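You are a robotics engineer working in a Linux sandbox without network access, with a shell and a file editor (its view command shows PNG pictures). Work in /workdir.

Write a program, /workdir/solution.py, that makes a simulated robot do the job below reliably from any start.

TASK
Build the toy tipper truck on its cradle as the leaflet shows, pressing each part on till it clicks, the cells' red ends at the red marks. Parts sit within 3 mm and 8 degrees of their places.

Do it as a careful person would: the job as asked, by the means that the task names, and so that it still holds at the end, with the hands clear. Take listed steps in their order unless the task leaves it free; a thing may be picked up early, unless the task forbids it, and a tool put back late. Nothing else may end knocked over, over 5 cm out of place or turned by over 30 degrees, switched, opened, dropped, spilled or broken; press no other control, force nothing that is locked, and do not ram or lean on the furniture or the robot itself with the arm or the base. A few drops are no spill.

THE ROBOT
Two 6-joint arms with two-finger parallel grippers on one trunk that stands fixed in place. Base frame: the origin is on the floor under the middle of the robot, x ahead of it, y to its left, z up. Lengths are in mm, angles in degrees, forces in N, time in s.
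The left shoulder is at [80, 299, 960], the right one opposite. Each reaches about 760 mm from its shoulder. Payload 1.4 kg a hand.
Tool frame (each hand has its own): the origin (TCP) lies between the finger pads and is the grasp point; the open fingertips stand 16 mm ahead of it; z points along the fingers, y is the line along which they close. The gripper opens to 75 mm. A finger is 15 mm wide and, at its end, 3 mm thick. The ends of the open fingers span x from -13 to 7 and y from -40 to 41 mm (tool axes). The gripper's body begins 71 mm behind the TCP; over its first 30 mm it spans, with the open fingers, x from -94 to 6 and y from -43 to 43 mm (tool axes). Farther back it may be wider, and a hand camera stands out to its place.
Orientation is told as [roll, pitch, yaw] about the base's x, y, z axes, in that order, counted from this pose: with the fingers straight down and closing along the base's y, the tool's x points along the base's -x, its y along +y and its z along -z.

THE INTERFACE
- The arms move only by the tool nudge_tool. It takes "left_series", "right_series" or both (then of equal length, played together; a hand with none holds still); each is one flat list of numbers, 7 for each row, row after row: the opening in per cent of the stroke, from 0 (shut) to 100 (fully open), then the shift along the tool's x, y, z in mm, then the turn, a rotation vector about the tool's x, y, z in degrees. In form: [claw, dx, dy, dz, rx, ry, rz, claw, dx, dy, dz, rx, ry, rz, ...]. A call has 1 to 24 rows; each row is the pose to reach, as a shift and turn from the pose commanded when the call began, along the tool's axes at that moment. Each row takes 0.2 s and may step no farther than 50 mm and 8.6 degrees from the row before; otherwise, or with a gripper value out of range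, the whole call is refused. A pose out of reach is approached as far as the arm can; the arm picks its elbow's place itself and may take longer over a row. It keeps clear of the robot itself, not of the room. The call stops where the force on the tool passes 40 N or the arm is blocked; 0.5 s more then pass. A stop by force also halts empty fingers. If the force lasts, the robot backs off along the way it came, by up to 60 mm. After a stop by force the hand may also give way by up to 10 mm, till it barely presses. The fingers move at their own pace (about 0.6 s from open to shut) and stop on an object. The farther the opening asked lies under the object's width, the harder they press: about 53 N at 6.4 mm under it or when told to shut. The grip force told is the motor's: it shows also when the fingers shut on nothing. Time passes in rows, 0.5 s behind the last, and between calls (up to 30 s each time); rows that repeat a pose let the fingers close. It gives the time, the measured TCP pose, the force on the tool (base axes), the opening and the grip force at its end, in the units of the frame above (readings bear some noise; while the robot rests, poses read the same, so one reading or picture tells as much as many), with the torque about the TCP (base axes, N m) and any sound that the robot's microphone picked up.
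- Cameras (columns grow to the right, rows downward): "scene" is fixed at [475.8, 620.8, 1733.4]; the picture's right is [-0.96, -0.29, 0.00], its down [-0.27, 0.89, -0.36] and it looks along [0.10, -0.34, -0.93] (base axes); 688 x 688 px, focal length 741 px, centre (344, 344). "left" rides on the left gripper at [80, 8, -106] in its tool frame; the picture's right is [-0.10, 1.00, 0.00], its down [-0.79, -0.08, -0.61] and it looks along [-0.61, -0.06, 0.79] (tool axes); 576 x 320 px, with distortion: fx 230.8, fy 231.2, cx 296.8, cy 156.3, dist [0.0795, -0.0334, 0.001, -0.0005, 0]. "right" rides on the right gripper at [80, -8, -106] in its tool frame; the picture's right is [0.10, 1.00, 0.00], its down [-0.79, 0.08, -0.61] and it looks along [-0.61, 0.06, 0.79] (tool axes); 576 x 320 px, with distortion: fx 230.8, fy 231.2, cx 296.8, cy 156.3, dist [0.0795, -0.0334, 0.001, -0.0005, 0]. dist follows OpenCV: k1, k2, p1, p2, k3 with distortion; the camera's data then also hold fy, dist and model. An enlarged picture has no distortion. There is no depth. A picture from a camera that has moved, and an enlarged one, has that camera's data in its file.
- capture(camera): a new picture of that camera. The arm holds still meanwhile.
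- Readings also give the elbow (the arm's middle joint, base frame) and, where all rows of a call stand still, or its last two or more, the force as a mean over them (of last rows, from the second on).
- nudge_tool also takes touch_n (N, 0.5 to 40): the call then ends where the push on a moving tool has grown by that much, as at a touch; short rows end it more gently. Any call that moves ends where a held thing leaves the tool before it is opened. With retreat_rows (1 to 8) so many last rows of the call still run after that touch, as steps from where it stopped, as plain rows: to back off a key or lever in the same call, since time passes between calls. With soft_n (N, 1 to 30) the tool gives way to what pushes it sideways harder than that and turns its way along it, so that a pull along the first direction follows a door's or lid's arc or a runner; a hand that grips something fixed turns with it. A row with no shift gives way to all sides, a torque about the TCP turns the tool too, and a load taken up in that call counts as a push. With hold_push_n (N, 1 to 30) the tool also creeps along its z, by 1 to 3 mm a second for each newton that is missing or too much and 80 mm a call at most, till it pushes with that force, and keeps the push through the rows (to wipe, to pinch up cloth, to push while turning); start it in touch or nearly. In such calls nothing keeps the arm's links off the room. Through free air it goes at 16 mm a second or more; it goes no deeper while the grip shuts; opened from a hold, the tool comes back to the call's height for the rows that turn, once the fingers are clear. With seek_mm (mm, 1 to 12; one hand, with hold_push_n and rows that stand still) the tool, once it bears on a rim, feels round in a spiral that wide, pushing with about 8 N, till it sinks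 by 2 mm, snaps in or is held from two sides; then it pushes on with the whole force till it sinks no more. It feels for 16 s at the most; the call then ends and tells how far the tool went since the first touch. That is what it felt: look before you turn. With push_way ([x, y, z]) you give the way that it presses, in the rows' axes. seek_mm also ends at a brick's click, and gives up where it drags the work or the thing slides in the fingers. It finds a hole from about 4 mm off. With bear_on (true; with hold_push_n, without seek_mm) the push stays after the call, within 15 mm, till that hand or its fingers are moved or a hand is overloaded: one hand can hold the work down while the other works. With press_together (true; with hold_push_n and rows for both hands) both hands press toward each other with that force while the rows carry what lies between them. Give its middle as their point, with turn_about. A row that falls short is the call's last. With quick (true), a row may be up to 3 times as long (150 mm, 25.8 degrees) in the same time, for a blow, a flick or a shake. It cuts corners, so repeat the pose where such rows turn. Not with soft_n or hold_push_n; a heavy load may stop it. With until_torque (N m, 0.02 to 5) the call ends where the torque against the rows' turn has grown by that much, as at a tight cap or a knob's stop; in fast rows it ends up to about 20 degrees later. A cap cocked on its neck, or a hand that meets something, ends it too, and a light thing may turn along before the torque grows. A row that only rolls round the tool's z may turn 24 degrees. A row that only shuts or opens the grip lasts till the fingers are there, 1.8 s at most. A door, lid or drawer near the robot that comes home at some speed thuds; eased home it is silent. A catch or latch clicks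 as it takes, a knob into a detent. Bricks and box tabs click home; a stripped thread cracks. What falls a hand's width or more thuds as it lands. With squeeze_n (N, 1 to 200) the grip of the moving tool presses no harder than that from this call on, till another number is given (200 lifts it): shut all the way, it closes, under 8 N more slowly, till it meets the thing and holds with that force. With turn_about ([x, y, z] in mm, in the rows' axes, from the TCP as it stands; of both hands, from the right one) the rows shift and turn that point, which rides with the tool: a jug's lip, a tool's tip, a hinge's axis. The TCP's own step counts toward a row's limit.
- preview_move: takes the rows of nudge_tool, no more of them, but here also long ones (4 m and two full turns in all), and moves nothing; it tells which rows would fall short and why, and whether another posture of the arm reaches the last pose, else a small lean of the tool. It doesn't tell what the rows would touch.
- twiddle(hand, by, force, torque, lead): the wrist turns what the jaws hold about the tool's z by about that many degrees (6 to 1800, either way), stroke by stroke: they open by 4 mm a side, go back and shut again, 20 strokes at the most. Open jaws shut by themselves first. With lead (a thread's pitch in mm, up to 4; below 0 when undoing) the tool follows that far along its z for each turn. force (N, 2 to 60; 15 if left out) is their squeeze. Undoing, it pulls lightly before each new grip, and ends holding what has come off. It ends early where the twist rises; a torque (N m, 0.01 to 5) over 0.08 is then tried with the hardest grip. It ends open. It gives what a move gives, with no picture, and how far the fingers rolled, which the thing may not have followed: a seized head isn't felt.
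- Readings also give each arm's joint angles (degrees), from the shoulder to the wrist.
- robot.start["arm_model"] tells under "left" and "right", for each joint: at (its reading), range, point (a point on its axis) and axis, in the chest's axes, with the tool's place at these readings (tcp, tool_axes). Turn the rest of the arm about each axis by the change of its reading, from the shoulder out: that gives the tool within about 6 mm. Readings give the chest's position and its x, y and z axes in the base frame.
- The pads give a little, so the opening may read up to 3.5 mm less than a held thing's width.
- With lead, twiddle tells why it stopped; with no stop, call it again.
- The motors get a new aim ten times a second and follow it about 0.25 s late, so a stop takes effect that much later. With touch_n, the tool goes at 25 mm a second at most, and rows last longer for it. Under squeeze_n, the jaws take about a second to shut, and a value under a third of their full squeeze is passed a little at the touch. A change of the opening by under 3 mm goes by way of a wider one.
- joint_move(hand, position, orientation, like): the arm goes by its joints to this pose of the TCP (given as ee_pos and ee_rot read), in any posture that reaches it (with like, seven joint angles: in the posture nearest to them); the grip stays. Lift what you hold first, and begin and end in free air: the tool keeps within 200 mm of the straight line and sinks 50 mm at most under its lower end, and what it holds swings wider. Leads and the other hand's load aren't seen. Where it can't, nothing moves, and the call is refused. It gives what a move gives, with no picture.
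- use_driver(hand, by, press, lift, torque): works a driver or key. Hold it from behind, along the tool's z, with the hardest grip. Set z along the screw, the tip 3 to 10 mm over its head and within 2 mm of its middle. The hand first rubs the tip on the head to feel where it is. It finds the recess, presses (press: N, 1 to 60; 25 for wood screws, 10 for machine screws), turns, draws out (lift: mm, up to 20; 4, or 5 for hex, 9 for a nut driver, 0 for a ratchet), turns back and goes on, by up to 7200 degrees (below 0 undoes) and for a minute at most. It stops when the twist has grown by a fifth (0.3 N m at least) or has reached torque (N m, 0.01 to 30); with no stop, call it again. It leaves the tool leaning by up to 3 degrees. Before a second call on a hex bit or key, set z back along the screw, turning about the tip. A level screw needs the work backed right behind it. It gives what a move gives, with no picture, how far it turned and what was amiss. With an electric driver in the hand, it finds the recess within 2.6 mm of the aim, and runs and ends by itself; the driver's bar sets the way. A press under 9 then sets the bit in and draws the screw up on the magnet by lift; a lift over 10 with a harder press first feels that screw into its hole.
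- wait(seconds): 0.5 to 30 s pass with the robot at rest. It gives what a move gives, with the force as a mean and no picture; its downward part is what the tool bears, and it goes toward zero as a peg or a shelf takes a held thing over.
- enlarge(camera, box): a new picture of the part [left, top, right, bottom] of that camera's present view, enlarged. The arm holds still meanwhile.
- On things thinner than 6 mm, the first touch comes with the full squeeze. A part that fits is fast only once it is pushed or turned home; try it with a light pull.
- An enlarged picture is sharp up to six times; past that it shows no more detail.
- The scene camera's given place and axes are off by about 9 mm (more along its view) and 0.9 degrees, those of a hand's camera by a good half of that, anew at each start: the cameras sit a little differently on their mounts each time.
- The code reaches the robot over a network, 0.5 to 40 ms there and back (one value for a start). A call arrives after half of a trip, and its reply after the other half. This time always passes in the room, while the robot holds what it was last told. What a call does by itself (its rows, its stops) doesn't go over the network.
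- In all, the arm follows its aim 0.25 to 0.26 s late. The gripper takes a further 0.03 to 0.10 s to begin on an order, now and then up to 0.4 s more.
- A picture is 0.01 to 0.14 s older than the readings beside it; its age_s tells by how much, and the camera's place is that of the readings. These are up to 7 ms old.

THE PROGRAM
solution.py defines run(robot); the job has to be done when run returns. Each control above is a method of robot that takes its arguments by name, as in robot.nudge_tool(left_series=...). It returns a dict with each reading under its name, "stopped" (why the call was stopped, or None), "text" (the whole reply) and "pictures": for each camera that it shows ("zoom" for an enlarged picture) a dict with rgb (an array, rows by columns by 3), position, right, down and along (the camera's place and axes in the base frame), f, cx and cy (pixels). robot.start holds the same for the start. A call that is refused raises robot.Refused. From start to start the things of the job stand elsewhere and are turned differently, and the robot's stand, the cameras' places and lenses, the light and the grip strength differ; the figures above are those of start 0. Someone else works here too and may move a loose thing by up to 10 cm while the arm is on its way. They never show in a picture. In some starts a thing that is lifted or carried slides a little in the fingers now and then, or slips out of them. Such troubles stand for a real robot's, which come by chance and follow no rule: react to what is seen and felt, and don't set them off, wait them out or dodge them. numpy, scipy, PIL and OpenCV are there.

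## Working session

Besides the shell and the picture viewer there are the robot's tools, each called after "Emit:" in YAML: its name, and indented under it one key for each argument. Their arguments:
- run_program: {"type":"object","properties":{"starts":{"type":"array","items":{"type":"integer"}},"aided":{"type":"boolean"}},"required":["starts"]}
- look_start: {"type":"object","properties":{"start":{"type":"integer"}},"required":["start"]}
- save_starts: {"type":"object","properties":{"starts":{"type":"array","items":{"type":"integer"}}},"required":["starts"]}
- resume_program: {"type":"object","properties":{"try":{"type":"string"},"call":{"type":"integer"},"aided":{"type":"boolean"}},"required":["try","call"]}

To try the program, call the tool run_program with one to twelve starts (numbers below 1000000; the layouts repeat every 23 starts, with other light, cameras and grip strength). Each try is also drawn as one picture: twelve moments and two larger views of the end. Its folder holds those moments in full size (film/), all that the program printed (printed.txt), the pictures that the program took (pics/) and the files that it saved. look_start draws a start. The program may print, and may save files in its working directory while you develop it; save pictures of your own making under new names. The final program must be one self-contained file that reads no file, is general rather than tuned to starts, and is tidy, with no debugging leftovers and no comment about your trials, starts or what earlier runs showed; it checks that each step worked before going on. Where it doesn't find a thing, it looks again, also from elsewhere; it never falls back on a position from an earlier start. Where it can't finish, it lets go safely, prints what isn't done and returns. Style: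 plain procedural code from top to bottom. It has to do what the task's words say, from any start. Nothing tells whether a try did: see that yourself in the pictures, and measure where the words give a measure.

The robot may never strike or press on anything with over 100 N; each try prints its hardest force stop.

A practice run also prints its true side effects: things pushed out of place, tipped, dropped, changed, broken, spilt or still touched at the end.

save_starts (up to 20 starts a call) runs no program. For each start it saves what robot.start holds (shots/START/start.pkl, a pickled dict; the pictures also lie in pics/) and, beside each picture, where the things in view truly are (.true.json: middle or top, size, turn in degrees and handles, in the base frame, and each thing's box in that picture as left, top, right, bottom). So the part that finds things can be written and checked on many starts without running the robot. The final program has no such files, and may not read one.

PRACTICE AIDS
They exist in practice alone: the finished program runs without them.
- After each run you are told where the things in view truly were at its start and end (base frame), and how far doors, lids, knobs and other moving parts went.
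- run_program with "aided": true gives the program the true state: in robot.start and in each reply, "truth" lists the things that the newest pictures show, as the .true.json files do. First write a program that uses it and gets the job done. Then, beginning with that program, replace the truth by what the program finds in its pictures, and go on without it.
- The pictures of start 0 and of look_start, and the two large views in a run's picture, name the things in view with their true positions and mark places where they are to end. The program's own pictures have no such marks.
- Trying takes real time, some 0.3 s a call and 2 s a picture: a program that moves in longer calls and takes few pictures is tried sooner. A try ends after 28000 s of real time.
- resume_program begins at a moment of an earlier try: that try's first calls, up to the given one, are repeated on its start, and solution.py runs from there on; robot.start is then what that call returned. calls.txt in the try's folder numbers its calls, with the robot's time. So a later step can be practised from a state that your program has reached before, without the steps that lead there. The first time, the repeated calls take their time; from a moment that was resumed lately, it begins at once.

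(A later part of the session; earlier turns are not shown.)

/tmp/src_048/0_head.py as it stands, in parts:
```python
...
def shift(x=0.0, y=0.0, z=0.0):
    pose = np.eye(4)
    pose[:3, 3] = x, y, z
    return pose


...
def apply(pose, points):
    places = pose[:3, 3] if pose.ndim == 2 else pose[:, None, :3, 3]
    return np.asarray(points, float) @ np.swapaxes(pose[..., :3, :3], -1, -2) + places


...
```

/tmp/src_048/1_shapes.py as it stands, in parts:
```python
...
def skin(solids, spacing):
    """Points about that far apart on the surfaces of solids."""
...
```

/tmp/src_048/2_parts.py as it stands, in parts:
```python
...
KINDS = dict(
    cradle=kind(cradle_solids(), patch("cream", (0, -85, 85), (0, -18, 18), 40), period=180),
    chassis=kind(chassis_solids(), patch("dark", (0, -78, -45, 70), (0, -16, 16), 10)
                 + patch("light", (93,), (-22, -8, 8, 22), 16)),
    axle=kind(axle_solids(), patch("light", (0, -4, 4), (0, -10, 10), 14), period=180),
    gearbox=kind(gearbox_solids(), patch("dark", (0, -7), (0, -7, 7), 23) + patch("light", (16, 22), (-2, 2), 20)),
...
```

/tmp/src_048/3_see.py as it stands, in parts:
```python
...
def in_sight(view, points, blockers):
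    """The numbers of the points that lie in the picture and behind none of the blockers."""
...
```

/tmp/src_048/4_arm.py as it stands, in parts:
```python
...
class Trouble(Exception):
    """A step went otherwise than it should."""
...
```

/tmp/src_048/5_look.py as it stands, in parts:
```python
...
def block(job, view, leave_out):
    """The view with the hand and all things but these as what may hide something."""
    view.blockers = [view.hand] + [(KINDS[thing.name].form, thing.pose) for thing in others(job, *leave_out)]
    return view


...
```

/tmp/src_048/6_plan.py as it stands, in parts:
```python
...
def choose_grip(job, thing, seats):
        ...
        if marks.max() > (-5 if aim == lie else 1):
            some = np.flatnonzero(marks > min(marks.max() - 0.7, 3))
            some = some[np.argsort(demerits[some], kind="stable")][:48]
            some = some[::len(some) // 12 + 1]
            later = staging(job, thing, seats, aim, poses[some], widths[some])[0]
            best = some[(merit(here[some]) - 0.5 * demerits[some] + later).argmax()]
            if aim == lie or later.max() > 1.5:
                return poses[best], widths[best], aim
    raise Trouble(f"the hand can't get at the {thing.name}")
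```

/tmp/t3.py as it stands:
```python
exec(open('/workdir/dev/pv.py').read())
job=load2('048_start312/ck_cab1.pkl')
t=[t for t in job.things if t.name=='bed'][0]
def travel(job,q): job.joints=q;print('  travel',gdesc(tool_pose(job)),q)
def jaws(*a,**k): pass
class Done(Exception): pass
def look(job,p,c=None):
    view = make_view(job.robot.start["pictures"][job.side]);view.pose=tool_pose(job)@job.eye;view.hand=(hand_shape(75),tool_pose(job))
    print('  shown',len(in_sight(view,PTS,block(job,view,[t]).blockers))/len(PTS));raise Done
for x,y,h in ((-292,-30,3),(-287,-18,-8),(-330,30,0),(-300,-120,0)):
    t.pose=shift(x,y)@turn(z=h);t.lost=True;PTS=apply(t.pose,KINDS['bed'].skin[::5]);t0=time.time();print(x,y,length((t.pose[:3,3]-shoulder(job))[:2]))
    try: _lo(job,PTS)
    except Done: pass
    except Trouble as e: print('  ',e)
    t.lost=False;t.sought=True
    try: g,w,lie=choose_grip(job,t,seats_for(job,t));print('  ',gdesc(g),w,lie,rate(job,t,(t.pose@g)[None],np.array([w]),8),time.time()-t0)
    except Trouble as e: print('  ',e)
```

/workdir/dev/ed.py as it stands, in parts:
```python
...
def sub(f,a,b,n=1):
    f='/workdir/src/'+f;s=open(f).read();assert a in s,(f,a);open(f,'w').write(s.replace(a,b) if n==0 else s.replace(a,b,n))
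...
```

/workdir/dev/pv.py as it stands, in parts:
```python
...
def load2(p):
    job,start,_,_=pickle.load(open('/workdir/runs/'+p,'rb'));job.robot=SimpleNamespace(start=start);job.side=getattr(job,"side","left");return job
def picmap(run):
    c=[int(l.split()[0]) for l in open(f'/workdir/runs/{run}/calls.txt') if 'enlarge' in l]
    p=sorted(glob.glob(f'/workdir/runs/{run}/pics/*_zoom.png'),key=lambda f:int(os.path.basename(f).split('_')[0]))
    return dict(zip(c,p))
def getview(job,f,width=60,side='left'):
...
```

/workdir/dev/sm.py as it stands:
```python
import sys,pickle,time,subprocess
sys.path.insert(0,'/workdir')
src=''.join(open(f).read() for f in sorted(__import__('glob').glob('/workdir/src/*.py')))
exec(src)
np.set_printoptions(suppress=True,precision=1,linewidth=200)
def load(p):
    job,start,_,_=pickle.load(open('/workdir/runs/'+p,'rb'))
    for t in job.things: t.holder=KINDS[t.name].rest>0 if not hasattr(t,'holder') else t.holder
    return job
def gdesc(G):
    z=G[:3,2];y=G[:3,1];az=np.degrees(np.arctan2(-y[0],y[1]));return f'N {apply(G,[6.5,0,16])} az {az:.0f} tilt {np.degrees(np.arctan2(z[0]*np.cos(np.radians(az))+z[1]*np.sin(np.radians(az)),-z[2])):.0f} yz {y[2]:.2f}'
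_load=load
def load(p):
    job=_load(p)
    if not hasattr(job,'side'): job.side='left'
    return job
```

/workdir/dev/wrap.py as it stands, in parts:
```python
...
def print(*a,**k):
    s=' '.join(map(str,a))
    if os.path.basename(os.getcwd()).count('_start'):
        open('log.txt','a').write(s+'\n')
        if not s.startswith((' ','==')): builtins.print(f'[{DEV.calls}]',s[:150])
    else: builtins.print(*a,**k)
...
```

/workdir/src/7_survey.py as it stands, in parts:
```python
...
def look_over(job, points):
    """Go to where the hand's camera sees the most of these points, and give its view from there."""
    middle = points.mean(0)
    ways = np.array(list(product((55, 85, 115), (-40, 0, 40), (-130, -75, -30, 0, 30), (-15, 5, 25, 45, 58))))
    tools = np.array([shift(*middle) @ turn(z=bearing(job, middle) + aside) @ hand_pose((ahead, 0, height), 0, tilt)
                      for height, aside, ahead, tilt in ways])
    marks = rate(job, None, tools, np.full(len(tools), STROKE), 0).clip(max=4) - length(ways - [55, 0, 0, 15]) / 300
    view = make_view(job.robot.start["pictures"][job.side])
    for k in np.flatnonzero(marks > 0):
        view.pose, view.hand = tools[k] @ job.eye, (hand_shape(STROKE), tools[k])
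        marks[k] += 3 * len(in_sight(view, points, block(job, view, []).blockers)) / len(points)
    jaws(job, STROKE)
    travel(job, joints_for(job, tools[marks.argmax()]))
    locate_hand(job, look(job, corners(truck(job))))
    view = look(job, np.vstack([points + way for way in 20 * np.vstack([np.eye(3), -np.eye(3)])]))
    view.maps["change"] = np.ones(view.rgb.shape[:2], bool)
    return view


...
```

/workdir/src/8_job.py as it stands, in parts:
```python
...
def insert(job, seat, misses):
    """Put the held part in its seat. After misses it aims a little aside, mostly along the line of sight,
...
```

```bash
cd /workdir; grep -v "^  o[0-9]" runs/048_start303/log.txt | grep -A75 "CK wheel1 " | cut -c1-170 | grep -v -e "go_in"; for r in 320 322; do echo == $r; grep -v "^  o[0-9]" runs/048_start$r/log.txt | grep -B8 -A6 "pop" | cut -c1-170; done
```

```text
== CK wheel1 call 404 clock 596.0 real 1034
 pose_askew[408] no 
 choose_grip[409] wheel at [188.1  19.1  27.5] h 1 up [0. 0. 1.]: N [-0. -4. -5.] az 90 tilt 40 lie None 
 grasp[414] False width 59.2  10s
 choose_grip[414] wheel at [191.8  20.5  27.5] h 180 up [0. 0. 1.]: N [ 0.  -5.5 -5. ] az -90 tilt 56 lie None 
 grasp[429] True width 42.6 in hand [ 2.1  0.  -2.9 -0.   0.4  0. ] q [ 27.5  42.7 113.9 -25.8  74.3 -11.4] 28s
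wheel: the wheel doesn't show in the fingers
 offer[460] 14 calls aside [0. 0. 0.] miss [ 1.3 -0.7 -0.6 -0.5 -0.2 -0.4] q [  3.8  70.6  47.7  17.5  57.6 -27.7] 50s
 press[467] F [ 0.  -3.  -0.3] off [-0.4 -2.   1.8  0.2  0.1  0.1] 
 press[468] F [ 0.  -6.  -0.6] off [-1.2 -5.2 -1.4 -0.6 -0.7  0.4] 
  [469] heard: snap
 press[469] F [  0. -10.  -1.] off [-0.9 -5.8 -2.3 -0.5 -0.1 -0. ] 
 press_home[469] clicked True 
  [470] heard: pop
  [471] heard: snap
 let_go[474] opening 54 11s
== CK wheel2 call 474 clock 696.8 real 1238
 pose_askew[479] no 
 choose_grip[480] wheel at [268.1 -41.3  27.5] h 1 up [0. 0. 1.]: N [-0. -4. -5.] az 90 tilt 36 lie None 
 grasp[495] True width 42.6 in hand [-2.6 -0.  -0.5  0.  -0.1 -0. ] q [ 38.5  31.6 117.2   2.   85.6  -5.9] 34s
 offer[511] 14 calls aside [0. 0. 0.] miss [ 0.7  0.5 -0.   0.2 -0.  -0.2] q [  5.   47.   89.5   7.2  82.4 -45.8] 46s
 press[514] F [ 0.   3.  -0.3] off [ 0.9  6.4  1.4  0.6  0.2 -0.5] 
  [515] heard: snap
 press[515] F [ 0.   6.  -0.6] off [ 1.5  2.5  1.5  0.2  0.1 -0.6] 
 press_home[515] clicked True 
 let_go[520] opening 68 
== CK wheel3 call 520 clock 764.6 real 1357
 pose_askew[524] no 
 choose_grip[525] wheel at [267.9  19.1  27.5] h 1 up [0. 0. 1.]: N [-0. -4. -5.] az 90 tilt 28 lie (0, 0) 
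 grasp[530] False width 59.8  11s
 choose_grip[530] wheel at [275.1  21.6  27.5] h 180 up [ 0. -0.  1.]: N [ 0. -3. -5.] az -90 tilt 32 lie None 
 grasp[539] True width 42.2 in hand [-0.3  0.   0.1  0.   0.2  0. ] q [39.7 43.3 94.6 14.  86.6 -5.6] 13s
wheel: the wheel lies badly in the fingers
wheel: the truck doesn't show as it should
 offer[590] 30 calls aside [0. 0. 0.] miss [-2.1  4.1  5.8  0.8  0.5 -0.3] q [ 18.6  66.   44.1  43.9  78.5 -26.4] 110s
 press[595] F [ 0.  -3.  -0.3] off [-1.2 -8.8 -1.  -1.9 -0.6  0.4] 
 press[596] F [ 0.  -6.  -0.6] off [-1.4 -4.6 -2.3 -1.3  0.1  0.4] 
 press_home[596] clicked False 
 how_far_out[597] 9.3 
 offer[604] 4 calls aside [0.  0.  1.3] miss [ 0.4  2.4  0.2  0.7  0.2 -0.1] q [ 18.3  68.3  39.9  48.6  76.6 -26.5] 17s
 press[609] F [ 0.  -3.  -0.3] off [ 2.6 -5.3 -2.6 -1.3 -0.5  0.1] 
 press[610] F [ 0.  -6.  -0.6] off [ 3.  -1.8 -4.6 -1.  -0.2 -0.1] 
 press_home[610] clicked False 
 how_far_out[611] 11.9 
 offer[636] 22 calls aside [-0.1  0.  -1.3] miss [0.1 1.  1.2 0.5 0.1 0. ] q [ 18.7  65.7  46.   43.6  78.5 -26.8] 78s
 press[640] F [ 0.  -3.  -0.3] off [-0.9 -0.6 -1.2 -0.5  0.  -0.1] 
 press[641] F [ 0.  -6.  -0.6] off [-1.1 -6.7  0.9 -1.6 -0.4  0.1] 
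 press[642] F [  0. -10.  -1.] off [-1.  -6.   2.3 -1.1  0.1 -0.3] 
 press_home[642] clicked False 
 how_far_out[643] 0.8 
 let_go[648] opening 67 9s
 review[651] lost False off [ 0.2  2.4 -0.1 -0.9 -0.   0. ] 
  [662] heard: snap
 squeeze_on[664] 13 calls clicked True N [67.  17.6 90.3] az -180 tilt 47 q [ 28.4  55.   59.1  50.5 131.9  64.9] 33s
== CK wheel4 call 664 clock 995.6 real 1786
 pose_askew[668] no 
 choose_grip[669] cab at [-134.6  -83.4   27.9] h 2 up [0. 0. 1.]: N [ 4. -0. 30.] az 180 tilt 50 lie None 
 grasp[679] True width 51.1 in hand [ 0.9  0.   1.3 -0.   0.3  0. ] q [  5.9  62.1  63.2  24.6 127.4  38.9] 17s
 offer[691] 10 calls aside [0. 0. 0.] miss [-0.3 -0.2 -0.6  0.   0.1 -0.2] q [ 29.8  53.3  60.5  53.4 137.2  64.5] 24s
  [693] heard: snap
 press[693] F [ 0.   0.  -3.3] off [-0.5 -0.6 -1.1  0.1  0.3  0.2] 
 press_home[693] clicked True 
 let_go[696] opening 65 
== CK cab1 call 696 clock 1042.4 real 1850
 pose_askew[700] no 
 choose_grip[701] bed at [-196.1   16.9   20.9] h -9 up [0. 0. 1.]: N [56.9 -6.  33. ] az 108 tilt 60 lie (0, 0) 
 grasp[722] True width 2.2 in hand [ -0.4  -2.2   2.6 -15.4   0.4  -8.8] q [ -5.5  76.8  41.5  15.   53.7 -25.7] 55s
 press[734] F [ 0.  0. -2.] off [-0.2 -0.6 -0.3 -0.2 -0.3  0.2] 
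 let_go[737] opening 16 
 lower_to[737] [ -55.7 -194.     0.     0.     0.   -12. ] 13s
 set_down[737] (0, 0) tool N [  -0.3 -214.6   77.5] az 78 tilt 60 27s
 choose_grip[737] bed at [ -55.7 -194.    20.9] h -12 up [0. 0. 1.]: N [40. -0. 22.] az 180 tilt 58 lie None 
 grasp[743] False width 73.9  10s
 choose_grip[743] bed at [ -55.9 -181.4   20.9] h -12 up [0. 0. 1.]: N [40. -0. 22.] az 180 tilt 58 lie None 
== 320
 grasp[436] False width 60.3  12s
 choose_grip[436] wheel at [268.7  20.3  27.5] h -180 up [ 0. -0.  1.]: N [ 0. -3. -5.] az -90 tilt 28 lie None 
 grasp[444] True width 42.5 in hand [-1.7  0.  -0.5  0.  -0.1  0. ] q [42.2 41.5 95.6 11.8 89.1 -1.5] 15s
 offer[462] 16 calls aside [0. 0. 0.] miss [ 0.5 -0.6  1.3  0.1 -0.1 -0.2] q [ 19.7  59.5  56.2  35.7  79.7 -23.4] 59s
 press[465] F [ 0.  -3.  -0.3] off [-0.2 -6.8 -1.8 -1.2 -0.3  0.3] 
  [466] heard: snap
 press[466] F [ 0.  -6.  -0.6] off [-0.4 -3.7 -0.2 -0.7  0.3 -0.3] 
 press_home[466] clicked True 
  [467] heard: pop
 let_go[471] opening 68 11s
 review[474] lost False off [ 0.4  2.  -0.4 -0.   0.  -0.4] 
  [484] heard: snap
 squeeze_on[486] 12 calls clicked True N [66.5 17.4 93.6] az 180 tilt 28 q [ 24.4  60.9  40.4  66.5 116.2  66.6] 36s
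== CK wheel4 call 486 clock 729.3 real 1256
 pose_askew[490] no 
== 322
 pose_askew[351] no 
 choose_grip[352] wheel at [189.3  19.3  27.5] h -180 up [0. 0. 1.]: N [ 0.  -5.5 -4. ] az -90 tilt 48 lie None 
 grasp[363] True width 42.5 in hand [-1.  -0.  -0.6  0.   0.6 -0. ] q [ 29.8  39.2 112.6 -19.1  78.7  -9.1] 21s
 offer[383] 18 calls aside [0. 0. 0.] miss [0.  0.3 0.7 0.2 0.  0.1] q [  4.9  67.2  49.1  23.1  61.7 -27.7] 61s
 press[385] F [ 0.  -3.  -0.3] off [-1.  -3.  -1.  -0.6 -0.   0.2] 
  [386] heard: snap
 press[386] F [ 0.  -6.  -0.6] off [-1.6 -4.5 -1.4 -0.6  0.   0.3] 
 press_home[386] clicked True 
  [387] heard: pop
 let_go[391] opening 54 
 review[394] lost False off [ 0.1  3.1 -0.5 -1.8 -0.   2.4] 
  [406] heard: snap
 squeeze_on[408] 14 calls clicked True N [-64.1  18.   95.5] az -180 tilt 52 q [ 17.7  60.2  51.2  36.  132.7  52.8] 46s
== CK wheel2 call 408 clock 610.8 real 1061
 pose_askew[412] no 
```

```bash
cd /workdir; sed -i 's/_lo(job/look_over(job/' /tmp/t3.py; python3 /tmp/t3.py 2>&1 | tail -22 & cat > /tmp/t4.py <<'EOF'
exec(open('/workdir/dev/pv.py').read())
job=load2('048_start317/ck_ready.pkl');P=picmap('048_start317')
W=[t for t in job.things if t.name=='wheel'];print([t.pose[:3,3] for t in W])
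bad=[t for t in W if t.pose[0,3]<0][0];bad.lost=True
job.things=[t for t in job.things if t.name!='holder']
v=getview(job,P[min(P)]);v.size=np.array([9999,9999]);v.centre=np.array([5000,5000]);v=block(job,v,[])
for pose in (bad.pose,shift(189,18.8,27.5)):
    pts=apply(pose,KINDS['wheel'].skin);print(len(in_sight(v,pts,v.blockers))/len(pts))
# hidden shares of true things in all runs
for r in sorted(glob.glob('/workdir/runs/04[68]_start*/ck_ready.pkl')):
    job=load2(r[14:]);job.things=[t for t in job.things if t.name!='holder'];v.pose=job.scene;out=[]
    for t in job.things[1:]:
        pts=apply(t.pose,KINDS[t.name].skin[::4]);s=len(in_sight(v,pts,block(job,v,[t]).blockers[1:]))/len(pts)
        if s<0.85: out.append((t.name,round(s,2)))
    print(r[14:26],out)
EOF
python3 /tmp/t4.py > /tmp/o4.txt 2>&1; wait; cat /tmp/o4.txt; for r in runs/048_start3*; do echo "$r $(grep -m30 '^ spot ' $r/log.txt | awk '{printf "%s:%s ", substr($2,1,3), $3}')"; done
```

```text
-292 -30 734.7509338626753
  travel N [-225.7  -75.8   71.3] az 142 tilt 58 yz 0.00 [ -7.9  54.5  76.6 -10.6  89.1  -0.4]
  shown 1.0
   N [56.9 -6.  33. ] az 108 tilt 60 yz 0.00 3 (0, 0) [2.2] 1.0800273418426514
-287 -18 738.1635856623442
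  travel N [-221.5  -66.1   71.3] az 141 tilt 58 yz 0.00 [ -7.   55.   75.4 -10.   89.1  -0.4]
  shown 1.0
   N [ 39.  -27.5  33. ] az 180 tilt 62 yz 0.00 3 (0, 0) [2.4] 0.817415714263916
-330 30 801.7387567496503
  travel N [-222.6  -52.9   71.3] az 141 tilt 58 yz 0.00 [-6.1 57.1 71.4 -8.  89.1 -0.4]
  shown 1.0
   the hand can't get at the bed
-300 -120 690.7463302044745
  travel N [-267.4 -135.9   71.3] az 149 tilt 58 yz 0.00 [-14.3  54.8  76.  -10.3  89.   -0.4]
  shown 0.9473684210526315
   N [40. -0. 22.] az 180 tilt 58 yz 0.00 58 None [3.4] 0.7466270923614502
[array([269.5, -42.1,  27.5]), array([188.7, -41.9,  27.5]), array([269.9,  18.7,  27.5]), array([-172.8,  -37.5,   27.5])]
0.7430555555555556
1.0
046_start120 []
046_start121 []
046_start122 []
046_start123 []
046_start124 []
046_start125 []
046_start126 []
046_start127 []
046_start138 []
046_start142 []
046_start165 []
046_start188 []
048_start303 []
048_start312 []
048_start313 []
048_start314 []
048_start315 []
048_start316 []
048_start317 [('wheel', 0.69)]
048_start318 []
048_start319 []
048_start320 []
048_start321 []
048_start322 []
runs/048_start303 cel:1.85 cel:1.82 bed:1.30 cab:1.22 cov:1.56 bea:1.45 axl:1.40 cha:1.45 whe:1.46 whe:1.43 whe:1.21 whe:1.20 gea:1.53 
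runs/048_start312 cel:1.81 cel:1.79 bed:1.60 cab:1.28 cov:1.55 bea:1.69 axl:1.52 cha:1.46 whe:1.28 whe:1.33 whe:1.26 whe:1.24 gea:1.58 
runs/048_start313 cel:1.85 cel:1.77 bed:1.38 cab:1.29 cov:1.60 bea:1.64 axl:1.41 cha:1.42 whe:1.54 whe:1.47 whe:1.30 whe:1.28 gea:1.54 
runs/048_start314 cel:1.84 cel:1.83 bed:1.47 cab:1.19 cab:0.41 cov:1.62 bea:1.57 axl:1.51 cha:1.46 whe:1.23 whe:1.26 whe:1.25 whe:1.24 gea:1.55 gea:1.56 
runs/048_start315 cel:1.74 cel:1.74 bed:1.39 cab:1.25 cov:1.52 bea:1.59 axl:1.38 cha:1.43 whe:1.41 whe:1.47 whe:1.27 whe:1.23 gea:1.47 
runs/048_start316 cel:1.77 cel:1.84 bed:1.42 cab:1.20 cov:1.51 bea:1.39 axl:1.41 cha:1.42 whe:1.47 whe:1.49 whe:1.17 whe:1.20 whe:1.16 whe:0.76 whe:0.61 gea:1.43 
runs/048_start317 cel:1.83 cel:1.83 bed:1.55 cab:1.22 cov:1.56 bea:1.61 axl:1.53 cha:1.44 whe:1.34 whe:1.37 whe:1.15 whe:1.13 whe:1.09 whe:1.13 whe:1.13 whe:0.70 gea:1.57 
runs/048_start318 cel:1.74 cel:1.70 bed:1.68 cab:1.23 cov:1.76 bea:1.61 axl:1.41 cha:1.42 whe:1.37 whe:1.22 whe:1.26 whe:1.24 gea:1.53 
runs/048_start319 cel:1.78 cel:1.79 bed:1.65 cab:1.33 cov:1.53 bea:1.85 axl:1.43 cha:1.45 whe:1.37 whe:1.28 whe:1.21 whe:1.21 gea:1.39 
runs/048_start320 cel:1.77 cel:1.80 bed:1.40 cab:1.26 cov:1.50 bea:1.66 axl:1.54 cha:1.38 whe:1.38 whe:1.35 whe:1.19 whe:1.17 whe:0.69 whe:1.17 whe:0.26 whe:0.70 gea:1.44 
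runs/048_start321 cel:1.72 cel:1.73 bed:1.51 cab:1.49 cov:1.42 bea:1.61 axl:1.39 cha:1.46 whe:1.37 whe:1.46 whe:1.33 whe:1.12 whe:0.85 whe:0.54 gea:1.31 
runs/048_start322 cel:1.74 cel:1.64 bed:1.74 cab:1.64 cov:1.51 bea:1.61 axl:1.50 cha:1.49 whe:1.32 whe:1.28 whe:1.23 whe:1.24 gea:1.42 
```

```bash
cd /workdir; cat > /tmp/e5.py <<'EOF'
import sys; sys.path.insert(0,'/workdir/dev')
from ed import *
sub('6_plan.py','''    raise Trouble(f"the hand can't get at the {thing.name}")''','''    thing.lost = True  # it may not lie as it seems to
    raise Trouble(f"the hand can't get at the {thing.name}")''')
sub('7_survey.py','''    ways = np.array(list(product((55, 85, 115), (-40, 0, 40), (-130, -75, -30, 0, 30), (-15, 5, 25, 45, 58))))''','''    ways = np.array(list(product((55, 85, 115), (-40, 0, 40), (-130, -75, -30, 0, 30), (-15, 5, 25, 45, 58))))''')
EOF
python3 /tmp/e5.py; python3 build.py dev/x3.py dev/r.py "PATIENCE=1380"; awk 'length>120' src/*.py; rm -rf /tmp/src_049; cp -r src /tmp/src_049; python3 -c "import solution"
```

```text
(no output)
```

Emit:
run_program:
  starts: [312,323,324,325,326,327,328,329,330,334,336,338]

```text
start 312: the program ran to its end; ended at 956 s after 614 calls; force stops 0; side effects: none; picture: runs/049_start312/film.png
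truly, at the start (base frame, mm): truck chassis middle [540.0, 228.0, 765.0], turned -130.0 degrees; drive gearbox middle [507.0, 332.0, 759.0], turned -62.0 degrees; front axle middle [443.0, 272.0, 755.0], turned -31.0 degrees; truck wheel middle [439.0, 73.0, 776.0], turned -135.0 degrees; truck wheel middle [382.0, 17.0, 776.0], turned -135.0 degrees; truck wheel middle [482.0, 30.0, 776.0], turned -135.0 degrees; truck wheel middle [425.0, -26.0, 776.0], turned -135.0 degrees; pen cell middle [365.0, 169.0, 761.0], turned -135.0 degrees; pen cell middle [393.0, 142.0, 761.0], turned -135.0 degrees; battery cover middle [626.0, 433.0, 758.0], turned -147.0 degrees; truck cab middle [672.0, 346.0, 776.0], turned -140.0 degrees; roof beacon middle [708.0, 480.0, 756.0], turned -113.0 degrees; tipper bed middle [792.0, 322.0, 769.0], turned -131.0 degrees
truly, at the end (base frame, mm): truck chassis middle [598.0, 175.0, 805.0], turned -135.0 degrees; drive gearbox middle [636.0, 213.0, 803.0], turned -134.0 degrees; front axle middle [558.0, 135.0, 798.0], turned 45.0 degrees; truck wheel middle [532.0, 161.0, 798.0], turned -135.0 degrees; truck wheel middle [618.0, 247.0, 798.0], turned -134.0 degrees; truck wheel middle [671.0, 195.0, 798.0], turned -134.0 degrees; truck wheel middle [584.0, 108.0, 798.0], turned -135.0 degrees; pen cell middle [585.0, 177.0, 805.0], turned -135.0 degrees; pen cell middle [600.0, 162.0, 805.0], turned 46.0 degrees; battery cover middle [593.0, 170.0, 805.0], turned -135.0 degrees; truck cab middle [554.0, 131.0, 834.0], turned -135.0 degrees; roof beacon middle [557.0, 134.0, 865.0], turned -141.0 degrees; tipper bed middle [622.0, 198.0, 837.0], turned -135.0 degrees
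[60] chassis: the chassis left the fingers
[614] The truck is built.

start 323: the program ran to its end; ended at 1005 s after 633 calls; force stops 0; side effects: none; picture: runs/049_start323/film.png
truly, at the start (base frame, mm): truck chassis middle [530.0, 240.0, 765.0], turned -133.0 degrees; drive gearbox middle [504.0, 343.0, 759.0], turned -53.0 degrees; front axle middle [421.0, 239.0, 755.0], turned -37.0 degrees; truck wheel middle [439.0, 73.0, 776.0], turned -135.0 degrees; truck wheel middle [382.0, 17.0, 776.0], turned -135.0 degrees; truck wheel middle [482.0, 30.0, 776.0], turned -135.0 degrees; truck wheel middle [425.0, -26.0, 776.0], turned -135.0 degrees; pen cell middle [361.0, 164.0, 761.0], turned -135.0 degrees; pen cell middle [393.0, 142.0, 761.0], turned -135.0 degrees; battery cover middle [556.0, 410.0, 758.0], turned -126.0 degrees; truck cab middle [684.0, 372.0, 776.0], turned -135.0 degrees; roof beacon middle [760.0, 420.0, 756.0], turned -170.0 degrees; tipper bed middle [755.0, 322.0, 769.0], turned -133.0 degrees
truly, at the end (base frame, mm): truck chassis middle [599.0, 175.0, 805.0], turned -136.0 degrees; drive gearbox middle [637.0, 212.0, 803.0], turned -136.0 degrees; front axle middle [558.0, 135.0, 798.0], turned 44.0 degrees; truck wheel middle [532.0, 162.0, 798.0], turned -136.0 degrees; truck wheel middle [620.0, 247.0, 798.0], turned -136.0 degrees; truck wheel middle [671.0, 194.0, 798.0], turned -136.0 degrees; truck wheel middle [584.0, 108.0, 798.0], turned -136.0 degrees; pen cell middle [586.0, 178.0, 805.0], turned -137.0 degrees; pen cell middle [601.0, 162.0, 805.0], turned 45.0 degrees; battery cover middle [594.0, 170.0, 805.0], turned -136.0 degrees; truck cab middle [554.0, 132.0, 834.0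], turned -136.0 degrees; roof beacon middle [557.0, 135.0, 865.0], turned 167.0 degrees; tipper bed middle [623.0, 198.0, 837.0], turned -135.0 degrees
[100] axle: the axle isn't where it was
[173] gearbox: the gearbox left the fingers
[535] bed: the bed left the fingers
[633] The truck is built.

start 324: the program ran to its end; ended at 908 s after 614 calls; force stops 0; side effects: none; picture: runs/049_start324/film.png
truly, at the start (base frame, mm): truck chassis middle [528.0, 233.0, 765.0], turned -138.0 degrees; drive gearbox middle [488.0, 343.0, 759.0], turned -34.0 degrees; front axle middle [428.0, 238.0, 755.0], turned -48.0 degrees; truck wheel middle [439.0, 73.0, 776.0], turned -135.0 degrees; truck wheel middle [382.0, 17.0, 776.0], turned -135.0 degrees; truck wheel middle [482.0, 30.0, 776.0], turned -135.0 degrees; truck wheel middle [425.0, -26.0, 776.0], turned -135.0 degrees; pen cell middle [365.0, 169.0, 761.0], turned -135.0 degrees; pen cell middle [393.0, 142.0, 761.0], turned -135.0 degrees; battery cover middle [621.0, 420.0, 758.0], turned -136.0 degrees; truck cab middle [683.0, 355.0, 776.0], turned -133.0 degrees; roof beacon middle [685.0, 442.0, 756.0], turned -161.0 degrees; tipper bed middle [781.0, 326.0, 769.0], turned -135.0 degrees
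truly, at the end (base frame, mm): truck chassis middle [599.0, 175.0, 805.0], turned -136.0 degrees; drive gearbox middle [637.0, 212.0, 803.0], turned -135.0 degrees; front axle middle [558.0, 135.0, 798.0], turned 44.0 degrees; truck wheel middle [532.0, 162.0, 798.0], turned -136.0 degrees; truck wheel middle [619.0, 247.0, 798.0], turned -135.0 degrees; truck wheel middle [671.0, 194.0, 798.0], turned -135.0 degrees; truck wheel middle [584.0, 109.0, 798.0], turned -136.0 degrees; pen cell middle [586.0, 178.0, 805.0], turned -136.0 degrees; pen cell middle [601.0, 162.0, 804.0], turned 45.0 degrees; battery cover middle [593.0, 170.0, 805.0], turned -136.0 degrees; truck cab middle [554.0, 131.0, 834.0], turned -135.0 degrees; roof beacon middle [557.0, 134.0, 865.0], turned 174.0 degrees; tipper bed middle [623.0, 198.0, 837.0], turned -135.0 degrees
[614] The truck is built.

start 325: the program ran to its end; ended at 911 s after 619 calls; force stops 0; side effects: none; picture: runs/049_start325/film.png
truly, at the start (base frame, mm): truck chassis middle [533.0, 218.0, 765.0], turned -127.0 degrees; drive gearbox middle [502.0, 314.0, 759.0], turned -44.0 degrees; front axle middle [433.0, 262.0, 755.0], turned -44.0 degrees; truck wheel middle [439.0, 73.0, 776.0], turned -135.0 degrees; truck wheel middle [382.0, 17.0, 776.0], turned -135.0 degrees; truck wheel middle [482.0, 30.0, 776.0], turned -135.0 degrees; truck wheel middle [425.0, -26.0, 776.0], turned -135.0 degrees; pen cell middle [365.0, 169.0, 761.0], turned -135.0 degrees; pen cell middle [393.0, 142.0, 761.0], turned -135.0 degrees; battery cover middle [586.0, 386.0, 758.0], turned -135.0 degrees; truck cab middle [662.0, 348.0, 776.0], turned -130.0 degrees; roof beacon middle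 [718.0, 400.0, 756.0], turned -116.0 degrees; tipper bed middle [773.0, 337.0, 769.0], turned -137.0 degrees
truly, at the end (base frame, mm): truck chassis middle [599.0, 175.0, 805.0], turned -136.0 degrees; drive gearbox middle [637.0, 212.0, 803.0], turned -136.0 degrees; front axle middle [558.0, 135.0, 798.0], turned 44.0 degrees; truck wheel middle [532.0, 162.0, 798.0], turned -136.0 degrees; truck wheel middle [620.0, 246.0, 798.0], turned -136.0 degrees; truck wheel middle [672.0, 193.0, 798.0], turned -136.0 degrees; truck wheel middle [584.0, 108.0, 798.0], turned -136.0 degrees; pen cell middle [586.0, 177.0, 805.0], turned -136.0 degrees; pen cell middle [601.0, 162.0, 804.0], turned 45.0 degrees; battery cover middle [594.0, 170.0, 805.0], turned -136.0 degrees; truck cab middle [554.0, 131.0, 834.0], turned -135.0 degrees; roof beacon middle [557.0, 134.0, 865.0], turned -138.0 degrees; tipper bed middle [623.0, 198.0, 837.0], turned -136.0 degrees
[619] The truck is built.

start 326: the program ran to its end; ended at 1019 s after 797 calls; force stops 0; side effects: tk cell0 on the floor; picture: runs/049_start326/film.png
truly, at the start (base frame, mm): truck chassis middle [536.0, 224.0, 765.0], turned -136.0 degrees; drive gearbox middle [508.0, 350.0, 759.0], turned -58.0 degrees; front axle middle [394.0, 270.0, 755.0], turned -54.0 degrees; truck wheel middle [439.0, 73.0, 776.0], turned -135.0 degrees; truck wheel middle [382.0, 17.0, 776.0], turned -135.0 degrees; truck wheel middle [482.0, 30.0, 776.0], turned -135.0 degrees; truck wheel middle [425.0, -26.0, 776.0], turned -135.0 degrees; pen cell middle [365.0, 169.0, 761.0], turned -135.0 degrees; pen cell middle [393.0, 142.0, 761.0], turned -135.0 degrees; battery cover middle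 [584.0, 433.0, 758.0], turned -148.0 degrees; truck cab middle [638.0, 330.0, 776.0], turned -133.0 degrees; roof beacon middle [687.0, 364.0, 756.0], turned -105.0 degrees; tipper bed middle [751.0, 303.0, 769.0], turned -145.0 degrees
truly, at the end (base frame, mm): truck chassis middle [599.0, 174.0, 805.0], turned -135.0 degrees; drive gearbox middle [637.0, 212.0, 803.0], turned -135.0 degrees; front axle middle [559.0, 134.0, 798.0], turned 45.0 degrees; truck wheel middle [439.0, 73.0, 776.0], turned -135.0 degrees; truck wheel middle [382.0, 17.0, 776.0], turned -135.0 degrees; truck wheel middle [482.0, 30.0, 776.0], turned -135.0 degrees; truck wheel middle [425.0, -26.0, 776.0], turned -135.0 degrees; pen cell middle [221.0, 316.0, 7.0], turned -154.0 degrees; pen cell middle [586.0, 176.0, 804.0], turned -135.0 degrees; battery cover middle [584.0, 433.0, 758.0], turned -148.0 degrees; truck cab middle [638.0, 330.0, 776.0], turned -133.0 degrees; roof beacon middle [687.0, 364.0, 756.0], turned -105.0 degrees; tipper bed middle [751.0, 303.0, 769.0], turned -145.0 degrees
[170] gearbox: the gearbox lies badly in the fingers
[240] cell: the cell isn't where it was
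[335] cell: the cell isn't where it was
[362] cell: the hand can't get at the cell
[391] cell: the hand can't get at the cell
[420] cell: the hand can't get at the cell
[449] cell: the hand can't get at the cell
[478] cell: the hand can't get at the cell
[507] cell: the hand can't get at the cell
[536] cell: the hand can't get at the cell
[564] cell: the hand can't get at the cell
[593] cell: the hand can't get at the cell
[621] cell: the hand can't get at the cell
[651] cell: the hand can't get at the cell
[680] cell: the hand can't get at the cell
[708] cell: the hand can't get at the cell
[737] cell: the hand can't get at the cell
[765] cell: the hand can't get at the cell
[794] the cell can't be fitted
[797] Not fitted: cell, cover, wheel, wheel, wheel, wheel, cab, bed, beacon

start 327: the program ran to its end; ended at 903 s after 617 calls; force stops 0; side effects: none; picture: runs/049_start327/film.png
truly, at the start (base frame, mm): truck chassis middle [529.0, 231.0, 765.0], turned -129.0 degrees; drive gearbox middle [513.0, 371.0, 759.0], turned -44.0 degrees; front axle middle [428.0, 276.0, 755.0], turned -33.0 degrees; truck wheel middle [439.0, 73.0, 776.0], turned -135.0 degrees; truck wheel middle [382.0, 17.0, 776.0], turned -135.0 degrees; truck wheel middle [482.0, 30.0, 776.0], turned -135.0 degrees; truck wheel middle [425.0, -26.0, 776.0], turned -135.0 degrees; pen cell middle [365.0, 169.0, 761.0], turned -135.0 degrees; pen cell middle [393.0, 142.0, 761.0], turned -135.0 degrees; battery cover middle [630.0, 397.0, 758.0], turned -138.0 degrees; truck cab middle [675.0, 333.0, 776.0], turned -147.0 degrees; roof beacon middle [747.0, 430.0, 756.0], turned -171.0 degrees; tipper bed middle [759.0, 298.0, 769.0], turned -134.0 degrees
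truly, at the end (base frame, mm): truck chassis middle [598.0, 175.0, 805.0], turned -135.0 degrees; drive gearbox middle [637.0, 212.0, 803.0], turned -135.0 degrees; front axle middle [558.0, 135.0, 798.0], turned 44.0 degrees; truck wheel middle [532.0, 161.0, 798.0], turned -136.0 degrees; truck wheel middle [618.0, 247.0, 798.0], turned -135.0 degrees; truck wheel middle [671.0, 194.0, 798.0], turned -135.0 degrees; truck wheel middle [584.0, 108.0, 798.0], turned -136.0 degrees; pen cell middle [585.0, 177.0, 805.0], turned -136.0 degrees; pen cell middle [601.0, 162.0, 804.0], turned 45.0 degrees; battery cover middle [593.0, 170.0, 805.0], turned -135.0 degrees; truck cab middle [554.0, 131.0, 834.0], turned -135.0 degrees; roof beacon middle [557.0, 134.0, 865.0], turned 166.0 degrees; tipper bed middle [622.0, 198.0, 837.0], turned -135.0 degrees
[617] The truck is built.

start 328: the program ran to its end; ended at 1427 s after 758 calls; force stops 0; side effects: none; picture: runs/049_start328/film.png
truly, at the start (base frame, mm): truck chassis middle [530.0, 243.0, 765.0], turned -131.0 degrees; drive gearbox middle [512.0, 375.0, 759.0], turned -45.0 degrees; front axle middle [462.0, 280.0, 755.0], turned -53.0 degrees; truck wheel middle [439.0, 73.0, 776.0], turned -135.0 degrees; truck wheel middle [382.0, 17.0, 776.0], turned -135.0 degrees; truck wheel middle [482.0, 30.0, 776.0], turned -135.0 degrees; truck wheel middle [425.0, -26.0, 776.0], turned -135.0 degrees; pen cell middle [365.0, 169.0, 761.0], turned -135.0 degrees; pen cell middle [393.0, 142.0, 761.0], turned -135.0 degrees; battery cover middle [620.0, 428.0, 758.0], turned -133.0 degrees; truck cab middle [684.0, 371.0, 776.0], turned -135.0 degrees; roof beacon middle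 [744.0, 457.0, 756.0], turned -105.0 degrees; tipper bed middle [786.0, 348.0, 769.0], turned -139.0 degrees
truly, at the end (base frame, mm): truck chassis middle [599.0, 175.0, 805.0], turned -136.0 degrees; drive gearbox middle [637.0, 213.0, 803.0], turned -135.0 degrees; front axle middle [558.0, 135.0, 798.0], turned 44.0 degrees; truck wheel middle [532.0, 162.0, 798.0], turned -136.0 degrees; truck wheel middle [619.0, 247.0, 798.0], turned -135.0 degrees; truck wheel middle [671.0, 194.0, 798.0], turned -135.0 degrees; truck wheel middle [584.0, 109.0, 798.0], turned -136.0 degrees; pen cell middle [586.0, 178.0, 805.0], turned -137.0 degrees; pen cell middle [601.0, 162.0, 804.0], turned 45.0 degrees; battery cover middle [593.0, 170.0, 805.0], turned -135.0 degrees; truck cab middle [554.0, 132.0, 834.0], turned -135.0 degrees; roof beacon middle [744.0, 457.0, 756.0], turned -105.0 degrees; tipper bed middle [862.0, 334.0, 769.0], turned -135.0 degrees
[565] bed: the bed isn't where it was
[582] bed: the hand can't get at the bed
[599] bed: the hand can't get at the bed
[616] bed: the hand can't get at the bed
[633] bed: the hand can't get at the bed
[650] bed: the hand can't get at the bed
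[672] bed: the hand can't get at the bed
[693] bed: the hand can't get at the bed
[714] bed: the hand can't get at the bed
[735] bed: the hand can't get at the bed
[756] the bed can't be fitted
[758] Not fitted: bed, beacon

start 329: the program ran to its end; ended at 899 s after 604 calls; force stops 0; side effects: none; picture: runs/049_start329/film.png
truly, at the start (base frame, mm): truck chassis middle [536.0, 240.0, 765.0], turned -124.0 degrees; drive gearbox middle [516.0, 360.0, 759.0], turned -44.0 degrees; front axle middle [391.0, 256.0, 755.0], turned -57.0 degrees; truck wheel middle [439.0, 73.0, 776.0], turned -135.0 degrees; truck wheel middle [382.0, 17.0, 776.0], turned -135.0 degrees; truck wheel middle [482.0, 30.0, 776.0], turned -135.0 degrees; truck wheel middle [425.0, -26.0, 776.0], turned -135.0 degrees; pen cell middle [365.0, 169.0, 761.0], turned -135.0 degrees; pen cell middle [384.0, 133.0, 761.0], turned -135.0 degrees; battery cover middle [602.0, 432.0, 758.0], turned -159.0 degrees; truck cab middle [692.0, 377.0, 776.0], turned -142.0 degrees; roof beacon middle [740.0, 452.0, 756.0], turned -157.0 degrees; tipper bed middle [745.0, 309.0, 769.0], turned -134.0 degrees
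truly, at the end (base frame, mm): truck chassis middle [599.0, 175.0, 805.0], turned -136.0 degrees; drive gearbox middle [637.0, 212.0, 803.0], turned -136.0 degrees; front axle middle [558.0, 135.0, 798.0], turned 45.0 degrees; truck wheel middle [532.0, 161.0, 798.0], turned -135.0 degrees; truck wheel middle [619.0, 247.0, 798.0], turned -136.0 degrees; truck wheel middle [671.0, 193.0, 798.0], turned -136.0 degrees; truck wheel middle [584.0, 108.0, 798.0], turned -135.0 degrees; pen cell middle [586.0, 177.0, 805.0], turned -136.0 degrees; pen cell middle [601.0, 162.0, 804.0], turned 45.0 degrees; battery cover middle [593.0, 169.0, 805.0], turned -135.0 degrees; truck cab middle [554.0, 131.0, 834.0], turned -135.0 degrees; roof beacon middle [557.0, 134.0, 865.0], turned 177.0 degrees; tipper bed middle [622.0, 198.0, 837.0], turned -135.0 degrees
[604] The truck is built.

start 330: the program ran to its end; ended at 953 s after 635 calls; force stops 0; side effects: none; picture: runs/049_start330/film.png
truly, at the start (base frame, mm): truck chassis middle [532.0, 250.0, 765.0], turned -130.0 degrees; drive gearbox middle [511.0, 369.0, 759.0], turned -57.0 degrees; front axle middle [438.0, 278.0, 755.0], turned -61.0 degrees; truck wheel middle [439.0, 73.0, 776.0], turned -135.0 degrees; truck wheel middle [382.0, 17.0, 776.0], turned -135.0 degrees; truck wheel middle [482.0, 30.0, 776.0], turned -135.0 degrees; truck wheel middle [425.0, -26.0, 776.0], turned -135.0 degrees; pen cell middle [365.0, 169.0, 761.0], turned -135.0 degrees; pen cell middle [393.0, 142.0, 761.0], turned -135.0 degrees; battery cover middle [641.0, 431.0, 758.0], turned -145.0 degrees; truck cab middle [694.0, 369.0, 776.0], turned -133.0 degrees; roof beacon middle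 [722.0, 418.0, 756.0], turned -144.0 degrees; tipper bed middle [781.0, 346.0, 769.0], turned -137.0 degrees
truly, at the end (base frame, mm): truck chassis middle [599.0, 175.0, 805.0], turned -135.0 degrees; drive gearbox middle [637.0, 212.0, 803.0], turned -136.0 degrees; front axle middle [558.0, 135.0, 798.0], turned 44.0 degrees; truck wheel middle [532.0, 161.0, 798.0], turned -136.0 degrees; truck wheel middle [619.0, 247.0, 798.0], turned -136.0 degrees; truck wheel middle [671.0, 194.0, 798.0], turned -136.0 degrees; truck wheel middle [584.0, 108.0, 798.0], turned -136.0 degrees; pen cell middle [586.0, 177.0, 804.0], turned -135.0 degrees; pen cell middle [601.0, 162.0, 805.0], turned 45.0 degrees; battery cover middle [593.0, 170.0, 805.0], turned -135.0 degrees; truck cab middle [554.0, 131.0, 834.0], turned -135.0 degrees; roof beacon middle [557.0, 134.0, 865.0], turned -166.0 degrees; tipper bed middle [622.0, 198.0, 837.0], turned -135.0 degrees
[635] The truck is built.

start 334: the program ran to its end; ended at 989 s after 673 calls; force stops 0; side effects: none; picture: runs/049_start334/film.png
truly, at the start (base frame, mm): truck chassis middle [532.0, 230.0, 765.0], turned -132.0 degrees; drive gearbox middle [531.0, 347.0, 759.0], turned -30.0 degrees; front axle middle [452.0, 269.0, 755.0], turned -29.0 degrees; truck wheel middle [439.0, 73.0, 776.0], turned -135.0 degrees; truck wheel middle [382.0, 17.0, 776.0], turned -135.0 degrees; truck wheel middle [482.0, 30.0, 776.0], turned -135.0 degrees; truck wheel middle [425.0, -26.0, 776.0], turned -135.0 degrees; pen cell middle [365.0, 169.0, 761.0], turned -135.0 degrees; pen cell middle [393.0, 142.0, 761.0], turned -135.0 degrees; battery cover middle [679.0, 435.0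, 758.0], turned -141.0 degrees; truck cab middle [636.0, 318.0, 776.0], turned -141.0 degrees; roof beacon middle [727.0, 398.0, 756.0], turned -127.0 degrees; tipper bed middle [770.0, 316.0, 769.0], turned -130.0 degrees
truly, at the end (base frame, mm): truck chassis middle [599.0, 175.0, 805.0], turned -135.0 degrees; drive gearbox middle [637.0, 213.0, 803.0], turned -135.0 degrees; front axle middle [559.0, 135.0, 798.0], turned 44.0 degrees; truck wheel middle [533.0, 161.0, 798.0], turned -136.0 degrees; truck wheel middle [619.0, 247.0, 798.0], turned -135.0 degrees; truck wheel middle [672.0, 195.0, 798.0], turned -135.0 degrees; truck wheel middle [585.0, 108.0, 798.0], turned -136.0 degrees; pen cell middle [586.0, 177.0, 804.0], turned -136.0 degrees; pen cell middle [601.0, 162.0, 805.0], turned 46.0 degrees; battery cover middle [594.0, 170.0, 805.0], turned -135.0 degrees; truck cab middle [555.0, 131.0, 834.0], turned -135.0 degrees; roof beacon middle [558.0, 134.0, 865.0], turned -148.0 degrees; tipper bed middle [623.0, 198.0, 837.0], turned -134.0 degrees
[673] The truck is built.

start 336: the program ran to its end; ended at 1174 s after 753 calls; force stops 0; side effects: none; picture: runs/049_start336/film.png
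truly, at the start (base frame, mm): truck chassis middle [541.0, -219.0, 765.0], turned 175.0 degrees; drive gearbox middle [576.0, -101.0, 759.0], turned -104.0 degrees; front axle middle [481.0, -110.0, 755.0], turned -80.0 degrees; truck wheel middle [362.0, -259.0, 776.0], turned 180.0 degrees; truck wheel middle [282.0, -259.0, 776.0], turned 180.0 degrees; truck wheel middle [362.0, -319.0, 776.0], turned 180.0 degrees; truck wheel middle [282.0, -319.0, 776.0], turned 180.0 degrees; pen cell middle [378.0, -139.0, 761.0], turned 180.0 degrees; pen cell middle [378.0, -177.0, 761.0], turned 180.0 degrees; battery cover middle [699.0, -120.0, 758.0], turned -170.0 degrees; truck cab middle [705.0, -230.0, 776.0], turned -174.0 degrees; roof beacon middle [772.0, -175.0, 756.0], turned 168.0 degrees; tipper bed middle [752.0, -322.0, 769.0], turned 180.0 degrees; truck leaflet middle [560.0, -476.0, 881.0], turned -180.0 degrees; toy motor middle [385.0, -625.0, 792.0], turned -80.0 degrees; toy motor middle [418.0, -602.0, 758.0], turned -179.0 degrees
truly, at the end (base frame, mm): truck chassis middle [547.0, -300.0, 805.0], turned 179.0 degrees; drive gearbox middle [600.0, -301.0, 803.0], turned 179.0 degrees; front axle middle [490.0, -299.0, 798.0], turned 179.0 degrees; truck wheel middle [491.0, -262.0, 798.0], turned 179.0 degrees; truck wheel middle [612.0, -264.0, 798.0], turned 179.0 degrees; truck wheel middle [611.0, -338.0, 798.0], turned 179.0 degrees; truck wheel middle [489.0, -336.0, 798.0], turned 179.0 degrees; pen cell middle [539.0, -289.0, 805.0], turned 178.0 degrees; pen cell middle [539.0, -311.0, 804.0], turned -1.0 degrees; battery cover middle [539.0, -300.0, 805.0], turned 179.0 degrees; truck cab middle [484.0, -299.0, 834.0],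 turned 179.0 degrees; roof beacon middle [489.0, -299.0, 865.0], turned 89.0 degrees; tipper bed middle [580.0, -300.0, 837.0], turned 179.0 degrees; toy motor middle [385.0, -625.0, 792.0], turned -80.0 degrees; toy motor middle [389.0, -628.0, 775.0], turned -39.0 degrees; toy motor middle [342.0, -679.0, 758.0], turned -148.0 degrees
[585] bed: the hand can't reach there
[595] bed: the bed isn't where it was
[623] bed: the hand can't reach there
[670] beacon: the fingers didn't close on the beacon
[689] beacon: stopped in row 1 (right hand): the held thing left the tool; the commanded pose is now the measured one
[753] The truck is built.

start 338: the program ran to its end; ended at 1035 s after 664 calls; force stops 0; side effects: none; picture: runs/049_start338/film.png
truly, at the start (base frame, mm): truck chassis middle [553.0, 248.0, 765.0], turned -137.0 degrees; drive gearbox middle [476.0, 342.0, 759.0], turned -42.0 degrees; front axle middle [400.0, 283.0, 755.0], turned -50.0 degrees; truck wheel middle [439.0, 73.0, 776.0], turned -135.0 degrees; truck wheel middle [382.0, 17.0, 776.0], turned -135.0 degrees; truck wheel middle [482.0, 30.0, 776.0], turned -135.0 degrees; truck wheel middle [425.0, -26.0, 776.0], turned -135.0 degrees; pen cell middle [365.0, 169.0, 761.0], turned -135.0 degrees; pen cell middle [393.0, 142.0, 761.0], turned -135.0 degrees; battery cover middle [640.0, 440.0, 758.0], turned -149.0 degrees; truck cab middle [679.0, 365.0, 776.0], turned -129.0 degrees; roof beacon middle [723.0, 422.0, 756.0], turned -117.0 degrees; tipper bed middle [780.0, 333.0, 769.0], turned -136.0 degrees
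truly, at the end (base frame, mm): truck chassis middle [598.0, 175.0, 805.0], turned -135.0 degrees; drive gearbox middle [636.0, 212.0, 803.0], turned -135.0 degrees; front axle middle [558.0, 134.0, 798.0], turned 45.0 degrees; truck wheel middle [532.0, 161.0, 798.0], turned -135.0 degrees; truck wheel middle [618.0, 247.0, 798.0], turned -135.0 degrees; truck wheel middle [671.0, 194.0, 798.0], turned -135.0 degrees; truck wheel middle [584.0, 108.0, 798.0], turned -135.0 degrees; pen cell middle [585.0, 177.0, 804.0], turned -135.0 degrees; pen cell middle [601.0, 162.0, 804.0], turned 46.0 degrees; battery cover middle [593.0, 169.0, 805.0], turned -135.0 degrees; truck cab middle [554.0, 131.0, 834.0], turned -135.0 degrees; roof beacon middle [557.0, 134.0, 865.0], turned -139.0 degrees; tipper bed middle [622.0, 198.0, 837.0], turned -135.0 degrees
[62] chassis: the chassis left the fingers
[114] chassis: the chassis left the fingers
[664] The truck is built.
```

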